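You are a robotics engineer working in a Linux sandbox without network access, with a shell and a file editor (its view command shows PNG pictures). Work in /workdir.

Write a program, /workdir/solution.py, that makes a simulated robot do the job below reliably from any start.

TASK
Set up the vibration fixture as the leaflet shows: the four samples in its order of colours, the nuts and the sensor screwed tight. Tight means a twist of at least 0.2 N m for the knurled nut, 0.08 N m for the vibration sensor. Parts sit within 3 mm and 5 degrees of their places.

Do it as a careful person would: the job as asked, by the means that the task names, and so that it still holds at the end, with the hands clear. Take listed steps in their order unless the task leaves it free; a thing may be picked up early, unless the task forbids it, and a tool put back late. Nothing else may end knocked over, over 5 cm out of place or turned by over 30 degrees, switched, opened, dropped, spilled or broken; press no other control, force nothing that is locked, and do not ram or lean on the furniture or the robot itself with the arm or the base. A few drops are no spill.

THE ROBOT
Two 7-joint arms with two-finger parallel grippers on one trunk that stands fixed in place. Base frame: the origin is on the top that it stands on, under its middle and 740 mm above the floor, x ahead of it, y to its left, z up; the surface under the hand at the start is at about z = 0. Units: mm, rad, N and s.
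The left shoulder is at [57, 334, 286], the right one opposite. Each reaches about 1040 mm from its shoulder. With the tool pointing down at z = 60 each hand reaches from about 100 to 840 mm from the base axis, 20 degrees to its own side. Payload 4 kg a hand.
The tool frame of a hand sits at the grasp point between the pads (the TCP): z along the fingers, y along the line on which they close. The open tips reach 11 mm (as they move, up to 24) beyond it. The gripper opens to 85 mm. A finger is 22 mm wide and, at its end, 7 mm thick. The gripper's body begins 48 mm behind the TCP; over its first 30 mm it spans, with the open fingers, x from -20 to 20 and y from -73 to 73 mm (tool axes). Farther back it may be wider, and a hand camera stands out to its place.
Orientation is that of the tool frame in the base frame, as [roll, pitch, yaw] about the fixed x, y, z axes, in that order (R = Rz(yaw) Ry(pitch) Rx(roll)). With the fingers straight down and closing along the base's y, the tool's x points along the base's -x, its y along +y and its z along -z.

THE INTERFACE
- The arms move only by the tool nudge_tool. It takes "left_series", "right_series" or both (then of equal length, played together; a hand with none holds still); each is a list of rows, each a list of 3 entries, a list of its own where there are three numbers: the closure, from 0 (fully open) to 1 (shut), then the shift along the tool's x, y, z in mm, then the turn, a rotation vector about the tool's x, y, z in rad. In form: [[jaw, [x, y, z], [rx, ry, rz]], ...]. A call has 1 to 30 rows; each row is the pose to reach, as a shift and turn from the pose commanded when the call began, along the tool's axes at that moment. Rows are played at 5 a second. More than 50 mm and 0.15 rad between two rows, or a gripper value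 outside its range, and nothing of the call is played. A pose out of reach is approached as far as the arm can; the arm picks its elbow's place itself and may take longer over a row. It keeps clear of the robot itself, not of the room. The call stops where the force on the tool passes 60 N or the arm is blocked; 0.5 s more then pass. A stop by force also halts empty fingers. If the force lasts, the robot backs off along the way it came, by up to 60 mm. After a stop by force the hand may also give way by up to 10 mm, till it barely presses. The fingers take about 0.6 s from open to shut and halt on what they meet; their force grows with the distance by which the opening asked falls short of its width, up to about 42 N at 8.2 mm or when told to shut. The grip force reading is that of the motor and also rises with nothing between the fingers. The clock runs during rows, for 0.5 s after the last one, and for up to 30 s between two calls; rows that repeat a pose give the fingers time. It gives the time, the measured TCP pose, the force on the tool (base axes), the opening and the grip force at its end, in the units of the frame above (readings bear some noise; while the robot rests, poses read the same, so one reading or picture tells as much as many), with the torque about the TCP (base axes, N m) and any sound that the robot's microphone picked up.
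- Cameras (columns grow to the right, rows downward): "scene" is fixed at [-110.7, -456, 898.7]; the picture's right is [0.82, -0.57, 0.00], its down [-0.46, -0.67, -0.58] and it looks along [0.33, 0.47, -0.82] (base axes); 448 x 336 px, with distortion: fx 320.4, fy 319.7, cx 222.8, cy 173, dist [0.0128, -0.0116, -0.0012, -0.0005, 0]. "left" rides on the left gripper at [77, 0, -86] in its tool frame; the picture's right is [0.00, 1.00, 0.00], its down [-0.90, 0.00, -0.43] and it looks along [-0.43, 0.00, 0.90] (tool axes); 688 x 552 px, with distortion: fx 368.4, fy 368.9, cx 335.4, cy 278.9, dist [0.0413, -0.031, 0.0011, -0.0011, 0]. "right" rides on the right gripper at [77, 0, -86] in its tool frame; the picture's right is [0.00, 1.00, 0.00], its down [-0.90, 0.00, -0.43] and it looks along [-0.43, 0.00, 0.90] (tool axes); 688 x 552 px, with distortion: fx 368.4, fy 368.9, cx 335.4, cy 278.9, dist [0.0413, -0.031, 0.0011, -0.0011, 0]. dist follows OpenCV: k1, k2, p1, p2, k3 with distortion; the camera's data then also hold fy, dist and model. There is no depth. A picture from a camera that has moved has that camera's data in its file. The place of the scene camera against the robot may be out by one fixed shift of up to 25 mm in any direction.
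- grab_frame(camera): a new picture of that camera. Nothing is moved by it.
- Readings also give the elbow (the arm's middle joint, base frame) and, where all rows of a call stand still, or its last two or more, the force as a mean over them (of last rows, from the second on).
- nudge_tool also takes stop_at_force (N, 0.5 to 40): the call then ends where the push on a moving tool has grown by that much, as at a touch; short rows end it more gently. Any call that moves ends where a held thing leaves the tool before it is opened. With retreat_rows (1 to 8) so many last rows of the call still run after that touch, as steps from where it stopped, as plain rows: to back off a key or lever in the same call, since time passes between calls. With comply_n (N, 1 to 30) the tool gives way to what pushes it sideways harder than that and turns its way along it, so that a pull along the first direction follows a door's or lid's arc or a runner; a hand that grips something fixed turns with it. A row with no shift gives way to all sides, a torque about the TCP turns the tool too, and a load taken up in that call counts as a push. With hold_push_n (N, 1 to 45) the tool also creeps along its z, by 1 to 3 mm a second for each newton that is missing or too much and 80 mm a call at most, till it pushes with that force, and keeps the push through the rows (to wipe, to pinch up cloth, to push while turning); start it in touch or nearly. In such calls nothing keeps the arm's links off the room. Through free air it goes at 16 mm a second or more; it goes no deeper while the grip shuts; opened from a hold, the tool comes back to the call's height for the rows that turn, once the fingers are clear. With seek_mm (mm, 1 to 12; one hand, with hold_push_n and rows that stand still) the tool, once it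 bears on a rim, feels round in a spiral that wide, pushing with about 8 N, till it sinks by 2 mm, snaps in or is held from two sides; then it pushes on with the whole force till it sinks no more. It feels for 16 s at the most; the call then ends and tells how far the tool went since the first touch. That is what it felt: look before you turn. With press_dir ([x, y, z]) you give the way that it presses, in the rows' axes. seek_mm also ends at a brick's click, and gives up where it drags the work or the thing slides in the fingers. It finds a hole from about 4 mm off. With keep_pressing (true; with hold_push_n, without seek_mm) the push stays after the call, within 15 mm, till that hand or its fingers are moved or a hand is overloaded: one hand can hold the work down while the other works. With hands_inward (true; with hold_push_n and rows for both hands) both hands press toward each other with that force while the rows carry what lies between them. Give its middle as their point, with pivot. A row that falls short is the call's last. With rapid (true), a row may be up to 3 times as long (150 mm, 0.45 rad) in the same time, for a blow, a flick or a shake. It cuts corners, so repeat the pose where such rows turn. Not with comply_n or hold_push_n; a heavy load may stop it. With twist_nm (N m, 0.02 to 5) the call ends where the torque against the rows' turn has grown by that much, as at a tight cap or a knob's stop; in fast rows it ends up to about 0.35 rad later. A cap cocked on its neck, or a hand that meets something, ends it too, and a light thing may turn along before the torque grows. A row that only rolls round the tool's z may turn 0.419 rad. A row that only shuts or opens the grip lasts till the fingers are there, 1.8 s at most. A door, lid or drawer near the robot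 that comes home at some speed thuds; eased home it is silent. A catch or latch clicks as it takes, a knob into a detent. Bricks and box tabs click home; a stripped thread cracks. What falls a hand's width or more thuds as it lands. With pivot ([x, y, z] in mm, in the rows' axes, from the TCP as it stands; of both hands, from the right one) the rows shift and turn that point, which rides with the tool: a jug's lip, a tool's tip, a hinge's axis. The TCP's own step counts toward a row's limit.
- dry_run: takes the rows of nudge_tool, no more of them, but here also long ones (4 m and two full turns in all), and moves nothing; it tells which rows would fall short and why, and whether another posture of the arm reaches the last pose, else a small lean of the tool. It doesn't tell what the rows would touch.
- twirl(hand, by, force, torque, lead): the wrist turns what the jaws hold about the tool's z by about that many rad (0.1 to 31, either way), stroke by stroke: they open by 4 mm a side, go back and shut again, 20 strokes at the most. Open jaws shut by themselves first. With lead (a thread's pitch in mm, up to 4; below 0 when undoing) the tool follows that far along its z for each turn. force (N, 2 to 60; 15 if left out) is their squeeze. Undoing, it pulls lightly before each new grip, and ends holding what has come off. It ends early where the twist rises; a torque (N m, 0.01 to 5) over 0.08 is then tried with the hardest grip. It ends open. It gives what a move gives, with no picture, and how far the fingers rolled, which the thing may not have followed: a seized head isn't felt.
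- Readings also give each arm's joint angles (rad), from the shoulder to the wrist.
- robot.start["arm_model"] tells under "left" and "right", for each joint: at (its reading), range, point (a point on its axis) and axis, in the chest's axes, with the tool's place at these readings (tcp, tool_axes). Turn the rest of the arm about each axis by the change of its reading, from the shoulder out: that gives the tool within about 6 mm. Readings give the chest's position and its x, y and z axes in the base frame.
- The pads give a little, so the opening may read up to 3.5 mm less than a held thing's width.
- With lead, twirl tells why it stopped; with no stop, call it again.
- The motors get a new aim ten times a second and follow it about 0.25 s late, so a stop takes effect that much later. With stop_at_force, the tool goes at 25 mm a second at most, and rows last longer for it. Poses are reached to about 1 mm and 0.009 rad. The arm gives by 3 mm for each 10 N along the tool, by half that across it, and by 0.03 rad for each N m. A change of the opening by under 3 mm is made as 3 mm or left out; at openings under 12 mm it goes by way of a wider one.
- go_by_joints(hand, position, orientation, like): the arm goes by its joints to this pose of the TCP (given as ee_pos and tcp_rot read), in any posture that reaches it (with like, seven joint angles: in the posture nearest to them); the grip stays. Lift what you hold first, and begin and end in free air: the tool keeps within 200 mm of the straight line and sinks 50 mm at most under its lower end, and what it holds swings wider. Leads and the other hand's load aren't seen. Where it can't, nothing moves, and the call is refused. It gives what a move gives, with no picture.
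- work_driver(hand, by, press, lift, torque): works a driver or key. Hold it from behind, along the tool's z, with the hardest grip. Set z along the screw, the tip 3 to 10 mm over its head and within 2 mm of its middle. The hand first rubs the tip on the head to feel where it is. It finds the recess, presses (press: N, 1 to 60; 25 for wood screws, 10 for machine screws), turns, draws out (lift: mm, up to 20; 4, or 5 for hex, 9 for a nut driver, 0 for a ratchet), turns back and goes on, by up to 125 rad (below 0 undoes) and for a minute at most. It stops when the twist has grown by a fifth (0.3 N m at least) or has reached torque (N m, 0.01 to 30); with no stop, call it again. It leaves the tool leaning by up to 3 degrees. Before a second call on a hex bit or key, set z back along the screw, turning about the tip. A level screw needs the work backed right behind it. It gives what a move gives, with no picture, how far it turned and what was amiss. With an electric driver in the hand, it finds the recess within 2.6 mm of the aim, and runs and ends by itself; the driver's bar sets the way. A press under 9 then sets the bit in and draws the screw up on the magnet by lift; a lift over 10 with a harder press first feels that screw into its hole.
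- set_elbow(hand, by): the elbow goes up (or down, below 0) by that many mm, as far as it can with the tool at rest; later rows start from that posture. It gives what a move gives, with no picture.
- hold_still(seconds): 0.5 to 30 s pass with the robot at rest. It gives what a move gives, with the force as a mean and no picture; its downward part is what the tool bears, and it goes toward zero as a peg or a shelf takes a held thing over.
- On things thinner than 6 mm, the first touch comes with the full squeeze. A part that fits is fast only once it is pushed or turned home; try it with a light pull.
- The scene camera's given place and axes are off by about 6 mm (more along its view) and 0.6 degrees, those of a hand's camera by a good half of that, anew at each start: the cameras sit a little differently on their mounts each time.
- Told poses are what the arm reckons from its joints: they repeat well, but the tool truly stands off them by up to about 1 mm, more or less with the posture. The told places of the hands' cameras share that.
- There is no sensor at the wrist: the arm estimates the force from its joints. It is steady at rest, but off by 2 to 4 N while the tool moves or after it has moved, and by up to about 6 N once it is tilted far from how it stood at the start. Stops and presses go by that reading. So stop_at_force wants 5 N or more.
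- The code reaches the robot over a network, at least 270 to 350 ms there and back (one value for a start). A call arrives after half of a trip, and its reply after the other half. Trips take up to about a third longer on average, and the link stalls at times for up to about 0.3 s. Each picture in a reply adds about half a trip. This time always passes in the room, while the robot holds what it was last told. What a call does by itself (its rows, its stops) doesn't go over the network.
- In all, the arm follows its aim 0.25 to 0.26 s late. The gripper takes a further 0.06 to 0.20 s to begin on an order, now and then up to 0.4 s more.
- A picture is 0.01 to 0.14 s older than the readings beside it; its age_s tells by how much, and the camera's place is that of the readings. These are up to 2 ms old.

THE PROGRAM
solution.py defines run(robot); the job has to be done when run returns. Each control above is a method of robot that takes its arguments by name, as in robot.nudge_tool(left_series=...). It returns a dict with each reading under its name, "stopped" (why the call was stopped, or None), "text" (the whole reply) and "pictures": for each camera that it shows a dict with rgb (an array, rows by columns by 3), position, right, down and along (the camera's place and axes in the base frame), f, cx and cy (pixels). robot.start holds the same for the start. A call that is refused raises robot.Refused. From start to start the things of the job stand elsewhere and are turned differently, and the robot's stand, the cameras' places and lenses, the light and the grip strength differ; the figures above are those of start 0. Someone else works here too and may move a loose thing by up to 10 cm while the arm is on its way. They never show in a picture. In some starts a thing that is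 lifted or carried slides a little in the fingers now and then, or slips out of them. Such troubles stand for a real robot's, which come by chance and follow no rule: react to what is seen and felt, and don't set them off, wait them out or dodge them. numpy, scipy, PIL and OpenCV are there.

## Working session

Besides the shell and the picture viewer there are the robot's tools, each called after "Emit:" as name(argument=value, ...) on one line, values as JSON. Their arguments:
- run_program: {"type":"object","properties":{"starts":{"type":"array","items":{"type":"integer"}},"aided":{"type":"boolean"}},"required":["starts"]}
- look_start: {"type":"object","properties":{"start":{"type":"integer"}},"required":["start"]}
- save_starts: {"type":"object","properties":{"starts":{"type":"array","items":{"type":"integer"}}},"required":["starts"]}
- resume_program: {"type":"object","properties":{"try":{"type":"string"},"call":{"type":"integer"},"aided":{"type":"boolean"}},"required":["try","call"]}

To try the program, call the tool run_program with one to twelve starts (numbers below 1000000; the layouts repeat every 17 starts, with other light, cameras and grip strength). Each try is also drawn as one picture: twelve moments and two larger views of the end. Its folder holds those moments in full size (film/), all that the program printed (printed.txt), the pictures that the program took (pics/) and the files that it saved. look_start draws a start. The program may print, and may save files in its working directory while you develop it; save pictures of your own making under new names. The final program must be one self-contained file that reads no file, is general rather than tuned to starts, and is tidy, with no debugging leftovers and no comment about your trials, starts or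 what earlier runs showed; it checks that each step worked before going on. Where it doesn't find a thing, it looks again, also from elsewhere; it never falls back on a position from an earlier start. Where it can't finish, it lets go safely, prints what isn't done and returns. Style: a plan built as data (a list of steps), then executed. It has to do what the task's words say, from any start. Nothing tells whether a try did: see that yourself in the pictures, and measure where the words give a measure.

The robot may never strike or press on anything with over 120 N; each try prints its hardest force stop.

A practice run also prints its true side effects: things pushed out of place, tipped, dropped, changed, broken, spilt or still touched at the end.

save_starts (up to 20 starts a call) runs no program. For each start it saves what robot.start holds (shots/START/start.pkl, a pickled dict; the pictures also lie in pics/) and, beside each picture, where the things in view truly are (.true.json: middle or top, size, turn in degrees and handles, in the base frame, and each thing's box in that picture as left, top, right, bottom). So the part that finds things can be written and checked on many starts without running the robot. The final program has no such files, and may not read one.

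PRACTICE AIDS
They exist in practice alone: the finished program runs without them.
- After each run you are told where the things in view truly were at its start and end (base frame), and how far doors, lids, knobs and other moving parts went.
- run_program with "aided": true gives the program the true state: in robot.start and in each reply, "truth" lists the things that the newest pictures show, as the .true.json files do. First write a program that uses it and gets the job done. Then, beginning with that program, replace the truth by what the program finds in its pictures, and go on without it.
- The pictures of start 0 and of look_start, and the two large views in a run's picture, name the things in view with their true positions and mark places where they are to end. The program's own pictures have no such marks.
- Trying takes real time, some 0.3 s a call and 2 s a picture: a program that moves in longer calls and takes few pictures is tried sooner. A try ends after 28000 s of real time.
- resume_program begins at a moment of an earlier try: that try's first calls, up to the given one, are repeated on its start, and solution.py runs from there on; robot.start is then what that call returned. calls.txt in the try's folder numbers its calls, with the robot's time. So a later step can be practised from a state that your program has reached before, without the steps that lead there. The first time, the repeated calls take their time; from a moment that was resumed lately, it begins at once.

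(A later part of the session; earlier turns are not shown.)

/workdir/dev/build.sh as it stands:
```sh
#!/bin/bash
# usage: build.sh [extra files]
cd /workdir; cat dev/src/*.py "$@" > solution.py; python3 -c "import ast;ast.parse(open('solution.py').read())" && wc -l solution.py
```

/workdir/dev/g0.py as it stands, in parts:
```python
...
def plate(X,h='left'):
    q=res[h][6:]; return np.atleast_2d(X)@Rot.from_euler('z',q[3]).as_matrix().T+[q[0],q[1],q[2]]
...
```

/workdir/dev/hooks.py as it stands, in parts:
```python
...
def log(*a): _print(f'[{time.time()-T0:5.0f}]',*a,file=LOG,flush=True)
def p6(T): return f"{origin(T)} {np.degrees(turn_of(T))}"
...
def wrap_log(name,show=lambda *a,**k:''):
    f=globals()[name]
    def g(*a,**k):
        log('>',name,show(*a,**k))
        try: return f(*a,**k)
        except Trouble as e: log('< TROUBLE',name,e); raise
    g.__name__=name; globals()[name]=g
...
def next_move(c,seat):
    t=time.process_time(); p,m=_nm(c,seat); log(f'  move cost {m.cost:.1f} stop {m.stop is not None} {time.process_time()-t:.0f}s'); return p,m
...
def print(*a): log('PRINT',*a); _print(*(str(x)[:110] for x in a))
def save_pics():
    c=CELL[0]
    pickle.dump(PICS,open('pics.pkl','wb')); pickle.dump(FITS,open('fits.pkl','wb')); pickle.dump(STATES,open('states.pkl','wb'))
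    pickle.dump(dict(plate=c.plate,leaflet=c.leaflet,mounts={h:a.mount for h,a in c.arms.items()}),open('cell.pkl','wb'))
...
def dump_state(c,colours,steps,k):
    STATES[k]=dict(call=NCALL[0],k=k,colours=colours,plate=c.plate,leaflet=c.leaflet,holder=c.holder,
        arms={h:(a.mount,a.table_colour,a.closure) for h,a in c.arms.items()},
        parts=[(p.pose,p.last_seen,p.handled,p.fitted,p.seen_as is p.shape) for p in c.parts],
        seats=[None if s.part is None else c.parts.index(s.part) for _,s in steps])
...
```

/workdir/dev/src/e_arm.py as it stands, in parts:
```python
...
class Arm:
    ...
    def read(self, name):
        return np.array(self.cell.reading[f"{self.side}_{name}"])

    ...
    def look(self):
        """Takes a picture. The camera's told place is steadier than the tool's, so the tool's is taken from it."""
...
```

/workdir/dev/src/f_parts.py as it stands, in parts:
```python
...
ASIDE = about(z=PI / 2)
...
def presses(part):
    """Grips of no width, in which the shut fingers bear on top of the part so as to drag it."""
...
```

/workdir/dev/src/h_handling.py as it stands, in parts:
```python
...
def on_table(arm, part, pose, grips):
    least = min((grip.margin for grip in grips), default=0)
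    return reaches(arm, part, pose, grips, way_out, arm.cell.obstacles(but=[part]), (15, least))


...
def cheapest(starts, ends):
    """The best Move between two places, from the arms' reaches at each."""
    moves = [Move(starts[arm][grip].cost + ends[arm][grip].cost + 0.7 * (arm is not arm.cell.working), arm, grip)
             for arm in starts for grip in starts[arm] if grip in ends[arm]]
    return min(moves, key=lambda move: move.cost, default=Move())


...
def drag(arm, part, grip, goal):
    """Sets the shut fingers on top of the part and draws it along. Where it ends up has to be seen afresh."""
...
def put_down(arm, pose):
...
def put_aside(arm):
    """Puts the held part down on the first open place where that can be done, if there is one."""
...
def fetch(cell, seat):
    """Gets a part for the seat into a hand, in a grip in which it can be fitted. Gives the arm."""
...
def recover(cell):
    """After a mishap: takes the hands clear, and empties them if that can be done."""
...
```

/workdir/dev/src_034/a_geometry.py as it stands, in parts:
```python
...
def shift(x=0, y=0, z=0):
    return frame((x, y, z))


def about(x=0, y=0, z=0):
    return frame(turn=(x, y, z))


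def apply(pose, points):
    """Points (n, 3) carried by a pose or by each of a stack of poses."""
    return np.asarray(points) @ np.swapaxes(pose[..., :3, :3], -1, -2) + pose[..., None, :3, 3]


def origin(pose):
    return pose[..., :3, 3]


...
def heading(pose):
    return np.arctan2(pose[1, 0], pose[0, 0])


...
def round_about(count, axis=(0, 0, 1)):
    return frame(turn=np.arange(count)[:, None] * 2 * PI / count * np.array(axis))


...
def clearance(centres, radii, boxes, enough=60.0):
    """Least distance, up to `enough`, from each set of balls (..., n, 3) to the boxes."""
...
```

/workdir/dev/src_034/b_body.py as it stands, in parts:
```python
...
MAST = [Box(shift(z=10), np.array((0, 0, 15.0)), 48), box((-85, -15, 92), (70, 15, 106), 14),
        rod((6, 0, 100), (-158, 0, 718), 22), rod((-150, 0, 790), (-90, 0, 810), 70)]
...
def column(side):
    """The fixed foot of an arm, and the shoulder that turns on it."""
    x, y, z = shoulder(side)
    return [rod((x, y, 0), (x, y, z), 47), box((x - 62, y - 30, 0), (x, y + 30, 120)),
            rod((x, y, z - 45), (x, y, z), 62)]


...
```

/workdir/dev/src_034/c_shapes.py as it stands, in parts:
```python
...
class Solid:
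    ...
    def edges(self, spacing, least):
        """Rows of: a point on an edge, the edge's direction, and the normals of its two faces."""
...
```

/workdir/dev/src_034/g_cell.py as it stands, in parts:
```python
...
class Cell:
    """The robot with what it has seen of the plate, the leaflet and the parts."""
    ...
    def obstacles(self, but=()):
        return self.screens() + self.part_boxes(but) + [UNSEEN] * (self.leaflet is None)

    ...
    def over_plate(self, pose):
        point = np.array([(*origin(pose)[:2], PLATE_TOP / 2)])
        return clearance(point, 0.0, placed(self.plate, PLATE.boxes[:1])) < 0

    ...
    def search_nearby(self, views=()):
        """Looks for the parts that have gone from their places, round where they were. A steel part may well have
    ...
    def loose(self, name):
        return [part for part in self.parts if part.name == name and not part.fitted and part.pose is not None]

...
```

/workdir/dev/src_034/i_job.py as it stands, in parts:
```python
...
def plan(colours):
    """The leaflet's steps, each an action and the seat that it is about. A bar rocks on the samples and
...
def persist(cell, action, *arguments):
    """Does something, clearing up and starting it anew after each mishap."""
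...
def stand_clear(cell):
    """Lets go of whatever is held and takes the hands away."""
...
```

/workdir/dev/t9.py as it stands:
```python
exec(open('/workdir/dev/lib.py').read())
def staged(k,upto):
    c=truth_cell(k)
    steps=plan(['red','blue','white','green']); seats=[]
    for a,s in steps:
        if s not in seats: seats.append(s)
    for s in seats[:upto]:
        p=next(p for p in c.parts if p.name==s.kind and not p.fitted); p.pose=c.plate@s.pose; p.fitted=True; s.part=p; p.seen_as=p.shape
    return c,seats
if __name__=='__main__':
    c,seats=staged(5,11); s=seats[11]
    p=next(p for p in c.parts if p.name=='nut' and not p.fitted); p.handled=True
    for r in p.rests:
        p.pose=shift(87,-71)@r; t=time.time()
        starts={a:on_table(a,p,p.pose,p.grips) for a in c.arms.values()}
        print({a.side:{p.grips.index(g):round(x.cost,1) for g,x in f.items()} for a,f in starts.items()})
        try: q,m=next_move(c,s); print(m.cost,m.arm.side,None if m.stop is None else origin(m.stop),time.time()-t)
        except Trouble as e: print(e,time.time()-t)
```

```bash
cd /workdir; cat dev/hooks.py dev/x_steps.py; cat dev/x_onplate.py
```

```text
import re,time,pickle,traceback,os,base64,zlib
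np.set_printoptions(precision=2,suppress=True,linewidth=200)
LOG=open('log.txt','w'); T0=time.time(); PICS=[]; NCALL=[0]; TAG_=['']; FITS=[]; CELL=[None]
_print=print
def log(*a): _print(f'[{time.time()-T0:5.0f}]',*a,file=LOG,flush=True)
def p6(T): return f"{origin(T)} {np.degrees(turn_of(T))}"
_call=Cell.call
def _logged(s,control,**k):
    t=time.time(); NCALL[0]+=1; CELL[0]=s
    opts={a:b for a,b in k.items() if 'series' not in a and a not in('like','orientation')}; n=''.join(a[0]+str(len(b)) for a,b in k.items() if 'series' in a)
    try: r=_call(s,control,**k)
    except Trouble as e: log(NCALL[0],control,'REFUSED',e); raise
    if control=='twirl' and 'fingers rolled' not in r: log('KEYS',list(r)); r['fingers rolled']=float(re.search(r'rolled: (-?[\d.]+)',r['text'])[1])
    h='left' if 'left_series' in k or k.get('hand')=='left' else 'right'
    if control=='grab_frame':
        p=dict(r['pictures'][k['camera']],hand=k['camera'],tag=TAG_[0],call=NCALL[0],truth=r.get('truth'),mount=s.arms[k['camera']].mount if k['camera'] in SIDE else None,reading={a:b for a,b in s.reading.items() if a not in('pictures','truth')})
        p['png']=cv2.imencode('.png',p.pop('rgb'))[1]; PICS.append(p)
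        log(NCALL[0],'PIC',len(PICS)-1,k['camera'])
    elif control=='dry_run':
        if 'fall short' in r['text']: log(NCALL[0],'dry',r['text'][:100])
    else:
        extra=' '.join(l for l in r['text'].split('\n') if not l.startswith(('left_','right_','chest','time_s')))[:600] if (r['stopped'] or control!='nudge_tool' or 'seek_mm' in k or 'sound' in r['text'] or 'heard' in r['text']) else ''
        extra=re.sub(r"(left|right) joints allow a turn about the tool's z of: \[[^]]*\]",'',extra).replace("left joints allow a turn about the tool's z of",'').replace("right joints allow a turn about the tool's z of",'').replace('the commanded pose now lies on the row\'s line, as far along as the tool got','')
        log(NCALL[0],control[:5],n,opts or '',f"t={r['time_s']:.0f}",np.array(r[h+'_ee_pos']),'F',np.array(r[h+'_wrist_force']),'M',np.array(r[h+'_moment']),'w',r[h+'_grip_width'],'q',r[h+'_joint angles'] if n and int(n[1:])>6 or not n else '',extra.replace('\n',' '))
    return r
Cell.call=_logged
SHAPES={id(v):k for k,v in list(globals().items()) if isinstance(v,Shape)}
_fit=fit_edges
def fit_edges(views,shape,pose,spread,axes=np.eye(3),screens=()):
    r=_fit(views,shape,pose,spread,axes,screens)
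    if len(views)==1 and TAG_[0] and getattr(views[0],'index',-1)==len(PICS)-1:
        name=SHAPES.get(id(shape),'sample'); d=r[0]@inv(pose)
        FITS.append((len(PICS)-1,name,pose,r[0],r[1],spread,axes,list(map(tuple,screens))))
        log('    fit',name,axes.T@(origin(r[0])-origin(pose)),np.degrees(axes.T@turn_of(d)),f'{r[1]:.2f}')
    return r
_look=Arm.look
def _look2(s):
    v=_look(s); v.index=len(PICS)-1; return v
Arm.look=_look2
def wrap_log(name,show=lambda *a,**k:''):
    f=globals()[name]
    def g(*a,**k):
        log('>',name,show(*a,**k))
        try: return f(*a,**k)
        except Trouble as e: log('< TROUBLE',name,e); raise
    g.__name__=name; globals()[name]=g
wrap_log('take',lambda arm,part,grip:f'{arm.side} {part.name} {origin(part.pose).round()} grip {part.grips.index(grip) if grip in part.grips else (round(grip.width,1),round(grip.cost,1))}')
wrap_log('put_down',lambda arm,pose:p6(pose))
wrap_log('line_up'); wrap_log('recover'); wrap_log('leave'); wrap_log('is_seated')
_m=Screwing.measure
def _m2(s):
    h=s.height; _m(s); log(f'  HEIGHT {h:.2f} -> {s.height:.2f} range {s.first:.1f} {s.last:.1f}')
Screwing.measure=_m2
_ev=Cell.evidence
def _ev2(c,views,part,pose):
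    r=_ev(c,views,part,pose)
    if len(views)==1 and TAG_[0] and views[0].index==len(PICS)-1 and part.pose is not None: log(f'    sure {part.name} {r[0]:.2f} moved {norm(origin(r[1])-origin(part.pose)):.1f}')
    return r
Cell.evidence=_ev2
_sa=Arm.start_afresh
def _sa2(s): log('> AFRESH',s.side,s.read('joint angles')); _sa(s); log('< afresh',s.read('joint angles'))
Arm.start_afresh=_sa2
_nm=next_move
def next_move(c,seat):
    t=time.process_time(); p,m=_nm(c,seat); log(f'  move cost {m.cost:.1f} stop {m.stop is not None} {time.process_time()-t:.0f}s'); return p,m
_s=Cell.search
def _s2(c,*a):
    L=c.lost(); _s(c,*a); log('  SEARCH',[(p.name,None if p.pose is None else origin(p.pose).round().tolist()) for p in L])
Cell.search=_s2
def print(*a): log('PRINT',*a); _print(*(str(x)[:110] for x in a))
def save_pics():
    c=CELL[0]
    pickle.dump(PICS,open('pics.pkl','wb')); pickle.dump(FITS,open('fits.pkl','wb')); pickle.dump(STATES,open('states.pkl','wb'))
    pickle.dump(dict(plate=c.plate,leaflet=c.leaflet,mounts={h:a.mount for h,a in c.arms.items()}),open('cell.pkl','wb'))
STATES={}
def dump_state(c,colours,steps,k):
    STATES[k]=dict(call=NCALL[0],k=k,colours=colours,plate=c.plate,leaflet=c.leaflet,holder=c.holder,
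        arms={h:(a.mount,a.table_colour,a.closure) for h,a in c.arms.items()},
        parts=[(p.pose,p.last_seen,p.handled,p.fitted,p.seen_as is p.shape) for p in c.parts],
        seats=[None if s.part is None else c.parts.index(s.part) for _,s in steps])
def load_state(c,S):
    c.plate,c.leaflet,c.holder=S['plate'],S['leaflet'],S['holder']; NCALL[0]=S['call']
    c.working=next((a for a in c.arms.values() if not a.parked),None)
    for h,a in c.arms.items(): a.mount,a.table_colour,a.closure=S['arms'][h]
    for p,(p.pose,p.last_seen,p.handled,p.fitted,bare) in zip(c.parts,S['parts']):
        if bare: p.seen_as=p.shape
    steps=plan(S['colours'])
    for (_,s),i in list(zip(steps,S['seats']))[:None if len(steps)==len(S['seats']) else 12]: s.part=None if i is None else c.parts[i]
    return S['colours'],steps,S['k']

_lal=look_at_load
def look_at_load(arm):
    try: return _lal(arm)
    finally:
        T=PICS[-1]['truth']
        if T and arm.load is not None:
            P=arm.aim@arm.hold; e=apply(P,[(arm.load.shape.corners.min(0)+arm.load.shape.corners.max(0))/2])[0]; t=min(T,key=lambda t:norm(t['centre']-e))
            log('  HOLD',origin(arm.hold)-origin(arm.grip.hold),np.degrees(turn_of(arm.hold@inv(arm.grip.hold))),'true-est',t['name'],arm.tool[:3,:3].T@(t['centre']-e),'tilt',t['tilt'])
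def run(robot):
    c=Cell(robot); CELL[0]=c
    try:
        if 'RESUME' in globals(): colours,steps,k0=load_state(c,pickle.loads(base64.b64decode(RESUME)))
        else:
            colours=persist(c,get_bearings); steps=plan(colours); k0=0
            log('plate',p6(c.plate),[p6(a.mount) for a in c.arms.values()],colours)
            for p in c.parts: log('part',p.name,None if p.pose is None else origin(p.pose).round())
        for k,(action,seat) in list(enumerate(steps))[k0:globals().get('LAST',99)]:
            dump_state(c,colours,steps,k); TAG_[0]=f'{k} {seat.kind}'; log('=== STEP',k,seat.kind,'call',NCALL[0])
            persist(c,action,seat); save_pics()
        dump_state(c,colours,steps,k+1); print('ALL DONE'); log('=== END')
        if globals().get('EXTRA'):
            for a,s in steps:
                if a is tighten: persist(c,a,s)
        stand_clear(c)
    except Exception as e:
        log(traceback.format_exc()); print('FAIL',TAG_[0],repr(e))
    finally: save_pics()


def truth_of(c,name):
    key={'saddle':'saddle','bar':'clamp','nut':'nut','block':'block','tag':'lot tag','sensor':'vibration'}.get(name,name.split()[0])
    return [(apply(inv(c.plate),[t['centre']])[0].round().tolist(),t['tilt'],t['yaw']) for t in PICS[-1]['truth'] or [] if key in t['name']]
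def drop_over(c,seat,R):
    arm=fetch(c,seat); part=arm.load
    like=at_seat(arm,part,seat)[arm.grip].like
    goal=seat.way(c.plate@seat.pose@like@inv(arm.hold))[-1]
    arm.travel(goal); arm.line(shift(z=R.uniform(0,30))@arm.aim)
    here=origin(inv(c.plate)@arm.aim@arm.hold)
    to=np.array((R.uniform(-100,50),R.uniform(-110,110)))
    d=c.plate[:3,:2]@(to-here[:2])*R.uniform(0,1)
    up=max(0,75+(10 if seat.kind!='tag' else 25)-here[2])*(norm(d)>15)
    with suppress(Trouble): arm.line(shift(z=up)@arm.aim,shift(*d[:2],up)@arm.aim)
    part.last_seen=origin(arm.aim@arm.hold); arm.load=None
    arm.closure=max(0,1-(arm.grip.width+25)/85); a=R.uniform(0,6.3)
    with suppress(Trouble): arm.line(shift(20*np.cos(a),20*np.sin(a),20)@arm.aim@about(y=R.normal(0,0.1)),step=12.0)
    arm.rise(160); arm.set_opening(85); log('DROPPED',part.name,apply(inv(c.plate),[part.last_seen])[0])
    return part
GONE=[]
_lost=Cell.lost
Cell.lost=lambda c:[p for p in _lost(c) if p not in GONE]
def run(robot):
    c=Cell(robot); CELL[0]=c; key=int(abs(robot.start['right_ee_pos'][0])*10); R=np.random.default_rng(key)
    n=0
    while True:
        try: os.mkdir(f'/tmp/onplate_{n}'); break
        except FileExistsError: n+=1
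        except Exception: n=key; break
    first,drops=[(1,(1,2,3,20,21,23)),(3,(3,4,5,6,8,23)),(7,(7,8,9,10,20,21)),(9,(9,10,11,23,21,20))][n%4]
    try:
        colours=persist(c,get_bearings); steps=plan(colours)
        for k,(action,seat) in list(enumerate(steps))[:first]:
            dump_state(c,colours,steps,k); TAG_[0]=f'{k} {seat.kind}'; log('=== STEP',k,seat.kind,'call',NCALL[0])
            persist(c,action,seat)
        dump_state(c,colours,steps,first)
        for j,k in enumerate(drops):
            seat=steps[k][1]; TAG_[0]=f'{k} {seat.kind}'; log('=== DROP',k,seat.kind,'call',NCALL[0])
            try:
                part=persist(c,drop_over,seat,R); at=part.last_seen*(1,1,0)+(0,0,30); part.last_seen=None; V=[]
                TAG_[0]=f'view {j} {seat.kind}'
                mid=apply(c.plate,[(-25,0,15)])[0]
                for dist,pt in ((300,mid),(300,mid),(280,mid),(200,at),(200,at)): V.append(c.view_of(pt,dist,unlike=V))
                dump_state(c,colours,steps,100+j); log('AFTER',part.name,truth_of(c,part.name))
                part.name+=' (dropped)'; GONE.append(part)
            except Trouble as e: print('FAILED',seat.kind,e)
            save_pics()
    except Exception as e:
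        log(traceback.format_exc()); print('FAIL',TAG_[0],repr(e))
    finally: save_pics()
```

```bash
cd /workdir; cat > dev/ev_mc.py <<'E'
exec(open('/workdir/dev/t9.py').read().split("if __name__")[0])
R=np.random.default_rng(int(sys.argv[1]))
for n in range(int(sys.argv[2])):
    k=R.integers(17); j=R.choice(15); c,seats=staged(k,j); s=seats[j]
    ps=[p for p in c.parts if p.name==s.kind and not p.fitted and p.pose is not None]
    if not ps: continue
    p=ps[0]
    for q in ps[1:]: q.name+='x'
    a,b=origin(p.pose),origin(c.plate@s.pose)
    if p.seen_as is not p.shape: c.holder=p.pose; p.seen_as=p.shape
    rests=[r for r in p.rests if origin(r)[2]<30]; p.handled=True
    for _ in range(200):
        i=R.integers(len(rests)); xy=(a+(b-a)*R.random())[:2]+R.normal(0,40,2)
        pose=shift(*xy)@about(z=R.uniform(0,6.3))@rests[i]
        up=bool(c.over_plate(pose))
        if up: pose=shift(z=18)@pose
        pts=apply(shift(z=0.5)@pose,p.shape.edges[:,:3])
        if clearance(pts,0.0,c.obstacles(but=[p])+MAST+column('left')+column('right'))>0 and (up or c.on_table(origin(pose)[None],10)[0]): break
    else: continue
    p.pose=pose; t=time.time()
    try: q,m=next_move(c,s); res=f"{m.cost:.0f} {'DRAG' if m.grip.width==0 else 'tip' if m.grip.poise is not None else 'std' if m.grip in p.grips else 'pinch'}"
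    except Trouble as e: res='NONE'
    print(k,j,s.kind,'rest',i,'plate' if up else 'table',origin(pose).round(),origin(inv(c.plate)@pose).round(),f'{np.degrees(heading(pose)):.0f}',res,f'{time.time()-t:.0f}s',flush=True)
E
nohup nice python3 dev/ev_mc.py 1 400 > /tmp/mc1.txt 2>&1 &
cat > /tmp/wl.py <<'E'
wrap_log('drag',lambda arm,part,grip,goal:f'{arm.side} {part.name} {p6(part.pose)} -> {origin(goal)}')
E
cat /tmp/wl.py >> dev/hooks.py; dev/build.sh dev/hooks.py dev/x_steps.py
```

```text
2487 solution.py
```

Emit:
run_program(starts=[208,209], aided=true)

```text
start 208: the program ran to its end; ended at 2102 s after 983 calls; force stops 0; side effects: none; picture: runs/035_start208/film.png
truly, at the start (base frame, mm): vee saddle middle [417.0, 59.0, 10.0], turned 79.0 degrees; clamp bar middle [250.0, 352.0, 6.0], turned 7.0 degrees; vee saddle middle [297.0, 284.0, 10.0], turned 0.0 degrees; clamp bar middle [209.0, 484.0, 6.0], turned -43.0 degrees; red mated pair middle [552.0, -300.0, 13.0], turned -30.0 degrees; blue mated pair middle [23.0, -165.0, 13.0], turned 162.0 degrees; white mated pair middle [449.0, -182.0, 13.0], turned 11.0 degrees; green mated pair middle [258.0, -208.0, 13.0], turned 90.0 degrees; sensor block middle [194.0, -291.0, 14.0], turned -64.0 degrees; lot tag middle [367.0, -281.0, 31.0], turned -61.0 degrees; knurled nut middle [253.0, -290.0, 8.0], turned -53.0 degrees; knurled nut middle [330.0, -374.0, 8.0], turned -165.0 degrees; knurled nut middle [154.0, -11.0, 8.0], turned -4.0 degrees; vibration sensor middle [322.0, -93.0, 9.0], turned 75.0 degrees; leaflet middle [578.0, 182.0, 133.0], turned -88.0 degrees; tag holder middle [367.0, -281.0, 12.0], turned -61.0 degrees
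truly, at the end (base frame, mm): vee saddle middle [332.0, 51.0, 28.0], turned 90.0 degrees; clamp bar middle [332.0, 50.0, 55.0], turned 90.0 degrees; vee saddle middle [268.0, 51.0, 28.0], turned 90.0 degrees; clamp bar middle [267.0, 50.0, 55.0], turned 90.0 degrees; red mated pair middle [301.0, 114.0, 40.0], turned 90.0 degrees; blue mated pair middle [301.0, 72.0, 40.0], turned -90.0 degrees; white mated pair middle [301.0, 30.0, 40.0], turned 90.0 degrees; green mated pair middle [300.0, -12.0, 40.0], turned 90.0 degrees; sensor block middle [214.0, 95.0, 32.0], turned -90.0 degrees; lot tag middle [210.0, 0.0, 41.0], turned -90.0 degrees; knurled nut middle [332.0, 146.0, 69.0], turned 43.0 degrees; knurled nut middle [332.0, -46.0, 69.0], turned -91.0 degrees; knurled nut middle [268.0, -46.0, 69.0], turned 176.0 degrees; knurled nut middle [268.0, 146.0, 69.0], turned -69.0 degrees; vibration sensor middle [214.0, 95.0, 55.0], turned -179.0 degrees
Mishap: the left arm stopped in row 6 (left hand): the held thing left the tool; the commanded pose is now the
ALL DONE

start 209: the program ran to its end; ended at 2206 s after 985 calls; force stops 0; side effects: none; picture: runs/035_start209/film.png
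truly, at the start (base frame, mm): vee saddle middle [189.0, 212.0, 10.0], turned 178.0 degrees; clamp bar middle [320.0, 346.0, 6.0], turned -1.0 degrees; vee saddle middle [271.0, 285.0, 10.0], turned -1.0 degrees; clamp bar middle [228.0, 445.0, 6.0], turned -165.0 degrees; red mated pair middle [277.0, -201.0, 13.0], turned -16.0 degrees; blue mated pair middle [33.0, -177.0, 13.0], turned -40.0 degrees; white mated pair middle [482.0, -281.0, 13.0], turned -176.0 degrees; green mated pair middle [382.0, -395.0, 13.0], turned -72.0 degrees; sensor block middle [405.0, 137.0, 14.0], turned 154.0 degrees; lot tag middle [390.0, -300.0, 31.0], turned -80.0 degrees; knurled nut middle [406.0, -91.0, 8.0], turned 107.0 degrees; knurled nut middle [77.0, -25.0, 8.0], turned -82.0 degrees; knurled nut middle [116.0, 36.0, 8.0], turned 28.0 degrees; knurled nut middle [253.0, -315.0, 8.0], turned 115.0 degrees; leaflet middle [559.0, 65.0, 133.0], turned -89.0 degrees; tag holder middle [390.0, -300.0, 12.0], turned -80.0 degrees
truly, at the end (base frame, mm): vee saddle middle [268.0, 51.0, 28.0], turned 90.0 degrees; clamp bar middle [332.0, 50.0, 55.0], turned 90.0 degrees; vee saddle middle [332.0, 51.0, 28.0], turned 90.0 degrees; clamp bar middle [268.0, 51.0, 55.0], turned 90.0 degrees; red mated pair middle [300.0, 114.0, 40.0], turned 90.0 degrees; blue mated pair middle [300.0, 72.0, 40.0], turned 90.0 degrees; white mated pair middle [301.0, 30.0, 40.0], turned 90.0 degrees; green mated pair middle [301.0, -12.0, 40.0], turned -90.0 degrees; sensor block middle [214.0, 95.0, 32.0], turned 89.0 degrees; lot tag middle [210.0, 1.0, 41.0], turned -90.0 degrees; knurled nut middle [332.0, 146.0, 69.0], turned 66.0 degrees; knurled nut middle [268.0, -46.0, 69.0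], turned -117.0 degrees; knurled nut middle [268.0, 146.0, 69.0], turned 66.0 degrees; vibration sensor middle [214.0, 95.0, 55.0], turned 59.0 degrees
ALL DONE
```

```bash
cd /workdir; grep -c "> drag" runs/035_start20*/log.txt; wc -l /tmp/mc1.txt; awk '{print $(NF-1)}' /tmp/mc1.txt | sort | uniq -c; grep -E "NONE|DRAG" /tmp/mc1.txt
```

```text
runs/035_start208/log.txt:0
runs/035_start209/log.txt:0
389 /tmp/mc1.txt
     10 DRAG
     45 pinch
    284 std
     50 tip
1 0 saddle rest 2 plate [284. 161.  28.] [-16. 111.  10.] 93 2 DRAG 5s
10 7 bar rest 1 table [198. 418.  11.] [-102.  368.   -7.] -71 7 DRAG 17s
11 7 bar rest 1 table [378.  36.  11.] [ 78. -14.  -7.] 85 3 DRAG 9s
10 6 bar rest 0 table [291. 193.   6.] [ -9. 143. -12.] -1 3 DRAG 8s
9 13 sensor rest 1 plate [234. 134.  31.] [-66.  84.  13.] 116 3 DRAG 12s
12 0 saddle rest 1 table [346. 228.  11.] [ 46. 178.  -7.] -6 2 DRAG 7s
12 1 saddle rest 2 table [353. 301.  10.] [ 53. 251.  -8.] 8 2 DRAG 9s
0 11 nut rest 0 plate [292. -49.  26.] [ -8. -99.   8.] -12 5 DRAG 17s
12 0 saddle rest 1 table [344. 248.  11.] [ 44. 198.  -7.] -29 2 DRAG 8s
11 10 nut rest 3 plate [307. -44.  26.] [  7. -94.   8.] -134 7 DRAG 14s
```

```bash
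cd /workdir; cat dev/x_tip.py; cat dev/x_rare.py | head -50
```

```text
def truth_of(c,name):
    key={'saddle':'saddle','bar':'clamp'}.get(name,name.split()[0])
    return [(apply(inv(c.plate),[t['centre']])[0].round(1).tolist(),t['tilt'],t['yaw']) for t in PICS[-1]['truth'] or [] if key in t['name']]
def upset(c,name,roll,more,lift=0):
    if c.lost(): c.search_nearby()
    parts=sorted(c.at_hand(name),key=lambda p:not p.handled); keep=parts[0].tipping; part=parts[0]
    part.tipping=[replace(g,poise=shift(z=lift)@lying(part.shape,about(x=roll+more))[0]) for g in tipping_grips(part.shape,roll)]
    m=tipping_move(c,part); part.tipping=keep
    if not m.arm: log('NO UPSET'); return
    take(m.arm,part,m.grip); put_down(m.arm,m.stop); c.search_nearby(); log('UPSET',name,truth_of(c,name),None if part.pose is None else p6(part.pose))
wrap_log('true_up',lambda c,seat:seat.kind); wrap_log('go_over')
def run(robot):
    c=Cell(robot); CELL[0]=c
    try:
        if 'RESUME' in globals(): colours,steps,k0=load_state(c,pickle.loads(base64.b64decode(RESUME)))
        else: colours=persist(c,get_bearings); steps=plan(colours); k0=0
        for k,(action,seat) in list(enumerate(steps))[k0:12]:
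            dump_state(c,colours,steps,k); TAG_[0]=f'{k} {seat.kind}'; log('=== STEP',k,seat.kind,'call',NCALL[0])
            if k==0: persist(c,upset,'saddle',0,1.0,3); persist(c,upset,'saddle',PI/2,0.94)
            if k==6: persist(c,upset,'bar',0,1.15,9)
            off={2:6,4:-3.5}.get(k,0); keep=seat.pose; seat.pose=shift(off)@keep
            persist(c,action,seat); seat.pose=keep
            if off: seat.part.pose=c.plate@shift(-off)@inv(c.plate)@seat.part.pose
            if k>=8: log('TRUE',truth_of(c,seat.kind))
            save_pics()
        print('ALL DONE'); stand_clear(c)
    except Exception as e:
        log(traceback.format_exc()); print('FAIL',TAG_[0],repr(e))
    finally: save_pics()
TRIES=4
def truth_of(c,name):
    key={'saddle':'saddle','bar':'clamp','nut':'nut','block':'block','tag':'lot tag','sensor':'vibration'}.get(name,name.split()[0])
    return [(t['centre'],t['tilt'],t['yaw']) for t in PICS[-1]['truth'] or [] if key in t['name']]
_lu=line_up; BIAS=[]
def line_up(arm,seat,like):
    home=_lu(arm,seat,like)
    if BIAS:
        b=BIAS.pop(0); home=shift(*b)@home; arm.line(shift(z=seat.depth+3)@home); log('BIAS',b)
    return home
def drop(c,seat,R):
    arm=fetch(c,seat); part=arm.load
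    d=origin(arm.aim)-origin(c.plate); a=np.arctan2(d[1],d[0])+R.choice((-1,1))*1.5
    arm.line(shift(z=12)@arm.aim)
    part.last_seen=origin(arm.aim@arm.hold); arm.load=None
    arm.closure=max(0,1-(arm.grip.width+25)/85)
    with suppress(Trouble): arm.line(shift(45*np.cos(a),45*np.sin(a),25)@arm.aim@about(y=R.normal(0,0.15)),step=12.0)
    back_off(arm); log('DROPPED',part.name,part.last_seen)
    return part
def run(robot):
    c=Cell(robot); CELL[0]=c; R=np.random.default_rng(int(abs(robot.start['right_ee_pos'][0])*10))
    try:
        colours=persist(c,get_bearings); steps=plan(colours)
        for k in (19,8,17,16,2,0,8,17,6):
            seat=steps[k][1]; dump_state(c,colours,steps,k); TAG_[0]=f'{k} {seat.kind}'; log('=== STEP',k,seat.kind,'call',NCALL[0])
            try:
                part=persist(c,drop,seat,R)
                c.search_nearby(); log('AFTER',part.name,None if part.pose is None else (origin(part.pose),np.degrees(np.arccos(part.pose[2,2]))),truth_of(c,part.name))
                others=[p for p in c.parts if p.name==part.name and p is not part and p.pose is not None]
                if k==19:
                    BIAS[:]=[(1.8,1.5),(1.8,1.5)]; persist(c,put_in,seat)
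                else:
                    for p in others: p.fitted=True
                    try: arm=persist(c,fetch,seat)
                    finally:
                        for p in others: p.fitted=False
                    put_aside(arm)
                print('OK',seat.kind)
            except Trouble as e:
                print('FAILED',seat.kind,e)
                for arm in c.arms.values():
                    if arm.load is not None: let_go(arm,85)
                recover(c)
            save_pics()
    except Exception as e:
        log(traceback.format_exc()); print('FAIL',TAG_[0],repr(e))
    finally: save_pics()
```

```bash
cd /workdir; cat > dev/x_drag.py <<'E'

def truth_of(c,name,near):
    key={'saddle':'saddle','bar':'clamp','nut':'nut','block':'block','tag':'lot tag','sensor':'vibration'}.get(name,name.split()[0])
    return [(np.round(t['centre'],1).tolist(),t['tilt'],t['yaw']) for t in PICS[-1]['truth'] or [] if key in t['name'] and norm(t['centre']-near)<70]
def force_drag(c,part,offset):
    grips=presses(part); stop=shift(*offset)@part.pose; arms=c.arms.values(); was=origin(part.pose)
    starts={arm:on_table(arm,part,part.pose,grips) for arm in arms}; m=cheapest(starts,{arm:on_table(arm,part,stop,starts[arm]) for arm in arms})
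    if not m.arm: print('NO DRAG',part.name); return
    drag(m.arm,part,m.grip,stop); m.arm.look(); print('DRAG',part.name,(was+offset).round(),truth_of(c,part.name,was)); c.search_nearby()
    log('FOUND',None if part.pose is None else p6(part.pose))
def open_way(c,part,length):
    th=c.obstacles(but=[part])+MAST+column('left')+column('right')
    ways=[length*t[:3,0] for t in round_about(8)]
    return max(ways,key=lambda w:clearance(apply(shift(*w)@part.pose,part.shape.skin),0.0,th))
def lay(c,seat,pose):
    arm=fetch(c,seat); part=arm.load; put_down(arm,pose); return part
def run(robot):
    c=Cell(robot); CELL[0]=c
    try:
        colours=persist(c,get_bearings); steps=plan(colours); TAG_[0]='0 drag'; dump_state(c,colours,steps,0)
        for name in ('bar','nut','block','red sample','sensor'):
            p=c.loose(name)[0]
            try: force_drag(c,p,open_way(c,p,25))
            except Trouble as e: print('T',e); recover(c)
        persist(c,*steps[0]); TAG_[0]='1 saddle'
        p=persist(c,lay,steps[1][1],c.plate@shift(-12,0,10)@ASIDE)
        force_drag(c,p,c.plate[:3,0]*16); save_pics()
        persist(c,*steps[1]); print('saddle done'); TAG_[0]='12 nut'
        for k in (2,3,4,5): persist(c,*steps[k])
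        p=persist(c,lay,steps[14][1],c.plate@shift(0,-117,7.5))
        force_drag(c,p,c.plate[:3,1]*22); save_pics()
        for k in (6,7): persist(c,*steps[k])
        for q in c.loose('nut'):
            if q is not p: q.name='other'
        arm=persist(c,fetch,steps[14][1]); put_aside(arm); print('nut done')
        stand_clear(c)
    except Exception as e:
        log(traceback.format_exc()); print('FAIL',TAG_[0],repr(e))
    finally: save_pics()
E
dev/build.sh dev/hooks.py dev/x_drag.py
```

```text
2507 solution.py
```

Emit:
run_program(starts=[4,7], aided=true)

```text
start 4: the program ran to its end; ended at 1011 s after 500 calls; force stops 0; side effects: none; picture: runs/036_start4/film.png
truly, at the start (base frame, mm): vee saddle middle [417.0, 59.0, 10.0], turned 79.0 degrees; clamp bar middle [250.0, 352.0, 6.0], turned 7.0 degrees; vee saddle middle [297.0, 284.0, 10.0], turned 0.0 degrees; clamp bar middle [209.0, 484.0, 6.0], turned -43.0 degrees; red mated pair middle [552.0, -300.0, 13.0], turned -30.0 degrees; blue mated pair middle [23.0, -165.0, 13.0], turned 162.0 degrees; white mated pair middle [449.0, -182.0, 13.0], turned 11.0 degrees; green mated pair middle [258.0, -208.0, 13.0], turned 90.0 degrees; sensor block middle [194.0, -291.0, 14.0], turned -64.0 degrees; lot tag middle [367.0, -281.0, 31.0], turned -61.0 degrees; knurled nut middle [124.0, -105.0, 8.0], turned 58.0 degrees; knurled nut middle [253.0, -290.0, 8.0], turned -53.0 degrees; knurled nut middle [330.0, -374.0, 8.0], turned -165.0 degrees; knurled nut middle [154.0, -11.0, 8.0], turned -4.0 degrees; vibration sensor middle [322.0, -93.0, 9.0], turned 75.0 degrees; leaflet middle [578.0, 182.0, 133.0], turned -88.0 degrees
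truly, at the end (base frame, mm): vee saddle middle [332.0, 51.0, 28.0], turned 90.0 degrees; clamp bar middle [250.0, 352.0, 6.0], turned 7.0 degrees; vee saddle middle [268.0, 51.0, 28.0], turned 90.0 degrees; clamp bar middle [208.0, 505.0, 6.0], turned -44.0 degrees; red mated pair middle [300.0, 114.0, 41.0], turned 90.0 degrees; blue mated pair middle [300.0, 72.0, 41.0], turned -90.0 degrees; white mated pair middle [301.0, 30.0, 41.0], turned 90.0 degrees; green mated pair middle [299.0, -12.0, 41.0], turned 90.0 degrees; sensor block middle [194.0, -291.0, 14.0], turned -64.0 degrees; lot tag middle [367.0, -281.0, 31.0], turned -61.0 degrees; knurled nut middle [299.0, -67.0, 26.0], turned 103.0 degrees; knurled nut middle [288.0, -97.0, 13.0], turned -55.0 degrees; knurled nut middle [330.0, -374.0, 8.0], turned -165.0 degrees; knurled nut middle [130.0, -11.0, 8.0], turned -4.0 degrees; vibration sensor middle [322.0, -92.0, 9.0], turned 74.0 degrees; tag holder middle [367.0, -281.0, 12.0], turned -61.0 degrees
DRAG bar [210. 507.   6.] [([208.0, 505.0, 6.0], 0, -44.0)]
DRAG nut [129. -12.   8.] [([130.0, -11.0, 8.0], 0, -4.0)]
DRAG block [ 170. -293.   10.] [([194.0, -291.0, 14.0], 0, -64.0)]
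T the red sample is no longer where it was
DRAG sensor [ 320. -122.   10.] [([322.0, -92.0, 9.0], 92, 75.0)]
Mishap: the left arm stopped in row 10 (left hand): the held thing left the tool; the commanded pose is now th
DRAG saddle [305.  49.  28.] [([332.0, 50.0, 28.0], 0, 90.0), ([303.0, 50.0, 28.0], 0, 93.0)]
saddle done
Mishap: the left arm stopped in row 8 (left hand): the held thing left the tool; the commanded pose is now the
FAIL 12 nut Trouble('the nut is no longer where it was')

start 7: the program ran to its end; ended at 1889 s after 875 calls; force stops 0; side effects: none; picture: runs/036_start7/film.png
truly, at the start (base frame, mm): vee saddle middle [234.0, 208.0, 10.0], turned -163.0 degrees; clamp bar middle [327.0, 333.0, 6.0], turned 0.0 degrees; vee saddle middle [321.0, 293.0, 10.0], turned 0.0 degrees; clamp bar middle [286.0, 486.0, 6.0], turned -161.0 degrees; red mated pair middle [252.0, -180.0, 13.0], turned -11.0 degrees; blue mated pair middle [214.0, -314.0, 13.0], turned 142.0 degrees; white mated pair middle [280.0, -435.0, 13.0], turned 97.0 degrees; green mated pair middle [355.0, -170.0, 13.0], turned -75.0 degrees; sensor block middle [428.0, 115.0, 14.0], turned 58.0 degrees; lot tag middle [337.0, -297.0, 31.0], turned -63.0 degrees; knurled nut middle [404.0, -31.0, 8.0], turned 132.0 degrees; knurled nut middle [116.0, -60.0, 8.0], turned -40.0 degrees; knurled nut middle [-7.0, -259.0, 8.0], turned -30.0 degrees; knurled nut middle [401.0, -87.0, 8.0], turned 100.0 degrees; vibration sensor middle [406.0, -334.0, 9.0], turned 137.0 degrees; leaflet middle [574.0, 142.0, 133.0], turned -88.0 degrees
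truly, at the end (base frame, mm): vee saddle middle [332.0, 51.0, 28.0], turned 90.0 degrees; clamp bar middle [332.0, 50.0, 56.0], turned 90.0 degrees; vee saddle middle [268.0, 51.0, 28.0], turned 90.0 degrees; clamp bar middle [268.0, 49.0, 56.0], turned 90.0 degrees; red mated pair middle [302.0, 114.0, 41.0], turned 90.0 degrees; blue mated pair middle [300.0, 72.0, 41.0], turned -90.0 degrees; white mated pair middle [299.0, 30.0, 41.0], turned 90.0 degrees; green mated pair middle [300.0, -12.0, 41.0], turned -90.0 degrees; sensor block middle [428.0, 93.0, 14.0], turned 59.0 degrees; lot tag middle [337.0, -297.0, 31.0], turned -63.0 degrees; knurled nut middle [291.0, 281.0, 8.0], turned 169.0 degrees; knurled nut middle [116.0, -60.0, 8.0], turned -40.0 degrees; knurled nut middle [-7.0, -259.0, 8.0], turned -30.0 degrees; knurled nut middle [425.0, -87.0, 8.0], turned 100.0 degrees; vibration sensor middle [406.0, -334.0, 9.0], turned 138.0 degrees
DRAG bar [309. 487.   6.] [([311.0, 486.0, 6.0], 0, -162.0)]
DRAG nut [425. -87.   8.] [([404.0, -31.0, 8.0], 0, 132.0), ([425.0, -87.0, 8.0], 0, 100.0)]
DRAG block [427.  91.  10.] [([428.0, 93.0, 14.0], 0, 59.0)]
DRAG red sample [ 226. -179.   13.] [([227.0, -180.0, 13.0], 0, -11.0)]
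DRAG sensor [ 432. -334.   10.] [([406.0, -334.0, 9.0], 92, 138.0)]
DRAG saddle [304.  50.  28.] [([332.0, 50.0, 28.0], 0, 90.0), ([303.0, 50.0, 28.0], 0, 86.0)]
saddle done
DRAG nut [299. -45.  25.] [([300.0, -49.0, 26.0], 0, 147.0)]
Mishap: no hand can get at the nut
nut done
```

```bash
cd /workdir; grep -A16 -E "> drag .* (block|sensor|red)" runs/036_start4/log.txt | cut -c1-230 | grep -v "^--" | sed 's/ q \[.*\]//' | head -70
```

```text
[  268] > drag left block [ 194.91 -293.41   10.  ] [  0.     0.   115.71] -> [ 169.91 -293.41   10.  ]
[  271] 136 nudge l8  t=326 [ 215.2 -283.2  115.6] F [-1.   0.2 -0.9] M [-0.07  0.01 -0.1 ] w 85.2 
[  272] 137 set_e  {'hand': 'left', 'by': 35.68426143609281} t=328 [ 215.6 -282.9  116.1] F [-0.6  0.4  0.2] M [-0.03  0.09 -0.2 ] w 85.2 
[  273] 138 PIC 30 left
[  273]     fit BLOCK [ 0.76 -0.21  0.  ] [0.   0.   0.06] 0.96
[  273]     sure block 0.96 moved 0.8
[  273]     fit BLOCK [ 0.14 -0.2   0.  ] [ 0.    0.   -0.18] 0.96
[  273]     sure block 0.96 moved 0.8
[  275] 139 nudge l2  t=330 [ 215.6 -282.9  115.9] F [-0.7  0.4  0.1] M [-0.03  0.09 -0.2 ] w 0.0 q  
[  278] 140 nudge l22 {'stop_at_force': 7.0} t=335 [ 201.1 -289.1   57.2] F [-0.1  0.8  2.4] M [-0.25 -0.04  0.19] w 0.0 
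[  279] 141 nudge l3 {'stop_at_force': 7.0} t=337 [ 201.4 -290.    50.9] F [-1.   0.3  5.1] M [-0.25 -0.04  0.14] w 0.0 q  
[  281] 142 nudge l4 {'stop_at_force': 15} t=338 [ 201.4 -289.3   69.1] F [-1.  -0.2 -1.2] M [-0.2   0.01 -0.11] w 0.0 q  
[  282] 143 nudge l4  t=340 [ 217.3 -281.4  110.6] F [-1.3  0.  -2.1] M [-0.42 -0.03 -0.16] w 0.0 q  
[  283] 144 nudge l2  t=342 [ 217.2 -281.4  110.1] F [-1.3  0.  -2. ] M [-0.42 -0.04 -0.16] w 85.2 q  
[  284] 145 PIC 31 left
[  284] PRINT DRAG block [ 170. -293.   10.] [([194.0, -291.0, 14.0], 0, -64.0)]
[  286] 147 nudge l3  t=346 [ 253.5 -256.8  236.8] F [-1.   1.2  0.8] M [-0.28 -0.04  0.09] w 85.2 q  
[  288] > drag left red sample [ 551.82 -301.6    13.49] [ 0.    0.   60.28] -> [ 576.82 -301.6    13.49]
[  291] 150 nudge l17  t=352 [ 499.9 -272.7   93.3] F [-0.5  0.8 -0.1] M [-0.15 -0.08 -0.04] w 85.2 
[  292] 151 PIC 33 left
[  292]     fit sample [-2.68 -2.34  0.  ] [ 0.    0.   -1.75] 0.03
[  292]     sure red sample 0.00 moved 3.6
[  292]     fit sample [-0.16 -2.25  0.  ] [ 0.   0.  -1.6] 0.02
[  292]     sure red sample 0.00 moved 22.5
[  296] 153 nudge l21  t=358 [ 474.9 -198.2  236.9] F [-0.3  0.7 -0.5] M [-0.14  0.05  0.09] w 85.2 
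[  297] 154 PIC 34 left
[  300] 156 nudge l12  t=362 [ 603.8 -198.7  120.1] F [-0.7 -0.1 -0.9] M [-0.25 -0.05 -0.11] w 85.2 
[  301] 157 PIC 35 left
[  302]   SEARCH [('red sample', [627.0, -242.0, 13.0])]
[  302] < TROUBLE drag the red sample is no longer where it was
[  302] PRINT T the red sample is no longer where it was
[  302] > recover 
[  303] 158 nudge l4 {'stop_at_force': 15} t=365 [ 603.2 -198.8  140.3] F [-1.5  0.8 -2.3] M [-0.39 -0.13 -0.13] w 85.2 q  
[  304] 159 nudge l4  t=367 [ 597.3 -188.3  183.3] F [-1.6  0.9 -1.4] M [-0.3  -0.27 -0.12] w 85.2 q  
[  305] > drag left sensor [320.24 -97.49   9.53] [-57.17  76.21  57.17] -> [ 320.24 -122.49    9.53]
[  307] 161 nudge l7  t=370 [319.9 -97.1 108.2] F [ 0.3  1.5 -0.4] M [-0.42  0.08 -0.17] w 85.2 
[  308] 162 PIC 36 left
[  308]     fit SENSOR [ 0.71 -1.91  0.  ] [-0.   -0.    0.07] 0.82
[  308]     sure sensor 0.86 moved 2.0
[  308]     fit SENSOR [0.41 0.09 0.  ] [-0.   -0.    2.19] 0.82
[  308]     sure sensor 0.86 moved 2.0
[  310] 163 nudge l2  t=374 [320.1 -97.5 108.6] F [-0.6  1.7 -0.8] M [-0.4  -0.05 -0.04] w 0.0 q  
[  313] 164 nudge l22 {'stop_at_force': 7.0} t=379 [320.9 -97.   47.4] F [-0.7  0.8  0.9] M [-0.29  0.21  0.02] w 0.0 
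[  314] 165 nudge l3 {'stop_at_force': 7.0} t=380 [321.7 -98.6  43.1] F [-2.6  2.2  6.4] M [-0.46  0.03 -0.03] w 0.0 q  
[  316] 166 nudge l4 {'stop_at_force': 15} t=382 [321.5 -97.9  60.1] F [ 0.   0.5 -1. ] M [-0.21  0.16 -0.26] w 0.0 q  
[  317] 167 nudge l5  t=384 [321.7 -97.9 107.2] F [-0.7  1.5 -1.3] M [-0.36 -0.09 -0.19] w 0.0 q  
[  318] 168 nudge l2  t=386 [321.8 -98.3 107.2] F [-1.3  1.1  0.1] M [-0.2  -0.05 -0.09] w 85.2 q  
[  319] 169 PIC 37 left
[  319] PRINT DRAG sensor [ 320. -122.   10.] [([322.0, -92.0, 9.0], 92, 75.0)]
[  321] 171 nudge l3  t=389 [344.  -78.2 236. ] F [-0.6  1.1 -0.7] M [-0.23  0.09 -0.12] w 85.2 q  
[  322] 172 PIC 38 left
```

```bash
cd /workdir; grep -E "> drag|> take|> put_down|PRINT|TROUBLE|move cost|SEARCH|FOUND" runs/036_start4/log.txt | cut -c1-200 | tail -32; echo; grep -E "> drag|> take|> put_down|PRINT|TROUBLE|move cost|SEARCH|FOUND" runs/036_start7/log.txt | cut -c1-200 | tail -48
```

```text
[  414]   SEARCH [('saddle', None)]
[  459] FOUND [304.11  48.14  28.42] [ -0.74   0.15 -86.86]
[  466]   move cost 4.0 stop True 7s
[  466] > drag right saddle [304.11  48.14  28.42] [ -0.74   0.15 -86.86] -> [292.13  47.48  28.42]
[  500]   SEARCH [('saddle', None)]
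[  549]   move cost 14.9 stop True 1s
[  549] > take left saddle [294.  48.  28.] grip 11
[  564]   SEARCH [('saddle', None)]
[  637] > put_down [410.24 239.27  10.  ] [ 0.  0. 95.]
[  652]   move cost 1.9 stop False 0s
[  652] > take left saddle [410. 239.  10.] grip 0
[  686] PRINT saddle done
[  687]   move cost 1.3 stop False 0s
[  687] > take right red sample [ 627. -242.   13.] grip 0
[  725]   move cost 1.1 stop False 1s
[  725] > take left blue sample [  23. -166.   13.] grip 1
[  767]   move cost 0.2 stop False 1s
[  767] > take left white sample [ 450. -183.   13.] grip 1
[  802]   move cost 0.1 stop False 0s
[  802] > take left green sample [ 256. -210.   13.] grip 1
[  832]   move cost 0.0 stop False 1s
[  832] > take left nut [ 254. -294.    8.] grip 0
[  842] > put_down [300.75 -67.87  25.84] [-0.13  0.05  0.09]
[  845] < TROUBLE put_down the left arm stopped in row 8 (left hand): the held thing left the tool; the commanded pose is now the measured one
[  845] PRINT Mishap: the left arm stopped in row 8 (left hand): the held thing left the tool; the commanded pose is now the measured one
[  852]   SEARCH [('nut', [288.0, -99.0, 13.0])]
[  852]   move cost 0.0 stop False 1s
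[  852] > take left nut [ 122. -105.    8.] grip 0
[  863] > put_down [300.75 -67.87  25.84] [-0.13  0.05  0.09]
[  876] > drag left nut [300.75 -67.87  25.84] [-0.13  0.05  0.09] -> [300.72 -45.87  25.79]
[  879] < TROUBLE drag the nut is no longer where it was
[  879] PRINT FAIL 12 nut Trouble('the nut is no longer where it was')

[  283] FOUND [ 407.55 -335.68    9.53] [-102.91   39.33  102.91]
[  284]   move cost 2.3 stop False 0s
[  284] > take right saddle [234. 209.  10.] grip 0
[  329]   move cost 2.4 stop False 0s
[  329] > take right saddle [321. 293.  10.] grip 0
[  343] > put_down [287.53  50.36  28.06] [ 0.11 -0.02 89.83]
[  360] > drag right saddle [287.53  50.36  28.06] [ 0.11 -0.02 89.83] -> [303.53  50.31  28.04]
[  382] PRINT DRAG saddle [304.  50.  28.] [([332.0, 50.0, 28.0], 0, 90.0), ([303.0, 50.0, 28.0], 0, 86.0)]
[  386]   SEARCH [('saddle', None)]
[  435] FOUND [302.28  50.91  28.21] [ 0.38  0.17 85.81]
[  442]   move cost 3.9 stop True 7s
[  442] > drag left saddle [302.28  50.91  28.21] [ 0.38  0.17 85.81] -> [290.31  51.79  28.21]
[  471]   SEARCH [('saddle', None)]
[  517]   move cost 4.5 stop False 0s
[  517] > take right saddle [292.  52.  27.] grip 0
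[  553] PRINT saddle done
[  554]   move cost 0.4 stop False 1s
[  554] > take right red sample [ 226. -180.   13.] grip 2
[  587]   move cost 1.1 stop False 1s
[  587] > take left blue sample [ 213. -313.   13.] grip 1
[  632]   move cost 1.2 stop False 0s
[  632] > take right white sample [ 279. -433.   13.] grip 2
[  673]   move cost 0.1 stop False 1s
[  673] > take right green sample [ 354. -169.   13.] grip 1
[  703]   move cost 0.1 stop False 1s
[  703] > take right nut [403. -31.   8.] grip 0
[  714] > put_down [299.19 -66.67  25.38] [ 0.08  0.06 -0.17]
[  728] > drag right nut [299.19 -66.67  25.38] [ 0.08  0.06 -0.17] -> [299.26 -44.67  25.41]
[  745] PRINT DRAG nut [299. -45.  25.] [([300.0, -49.0, 26.0], 0, 147.0)]
[  749]   SEARCH [('nut', None)]
[  749] FOUND None
[  749]   move cost 0.9 stop False 0s
[  749] > take right bar [326. 334.   6.] grip 0
[  783]   move cost 2.3 stop False 0s
[  783] > take left bar [309. 486.   6.] grip 0
[  893]   SEARCH [('nut', [647.0, 354.0, 13.0])]
[  897] PRINT Mishap: no hand can get at the nut
[  987]   SEARCH [('nut', None)]
[ 1121]   SEARCH [('nut', None)]
[ 1204]   move cost 3.6 stop True 55s
[ 1204] > drag left nut [299.52 -48.61  25.33] [  1.17   0.54 -92.69] -> [298.58 -68.59  25.33]
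[ 1242]   SEARCH [('nut', None)]
[ 1305]   SEARCH [('nut', None)]
[ 1432]   SEARCH [('nut', None)]
[ 1489]   move cost 2.4 stop False 42s
[ 1489] > take right nut [299. -67.  25.] grip 0
[ 1505] > put_down [290.18 280.38   7.5 ] [0. 0. 0.]
[ 1518] PRINT nut done
```

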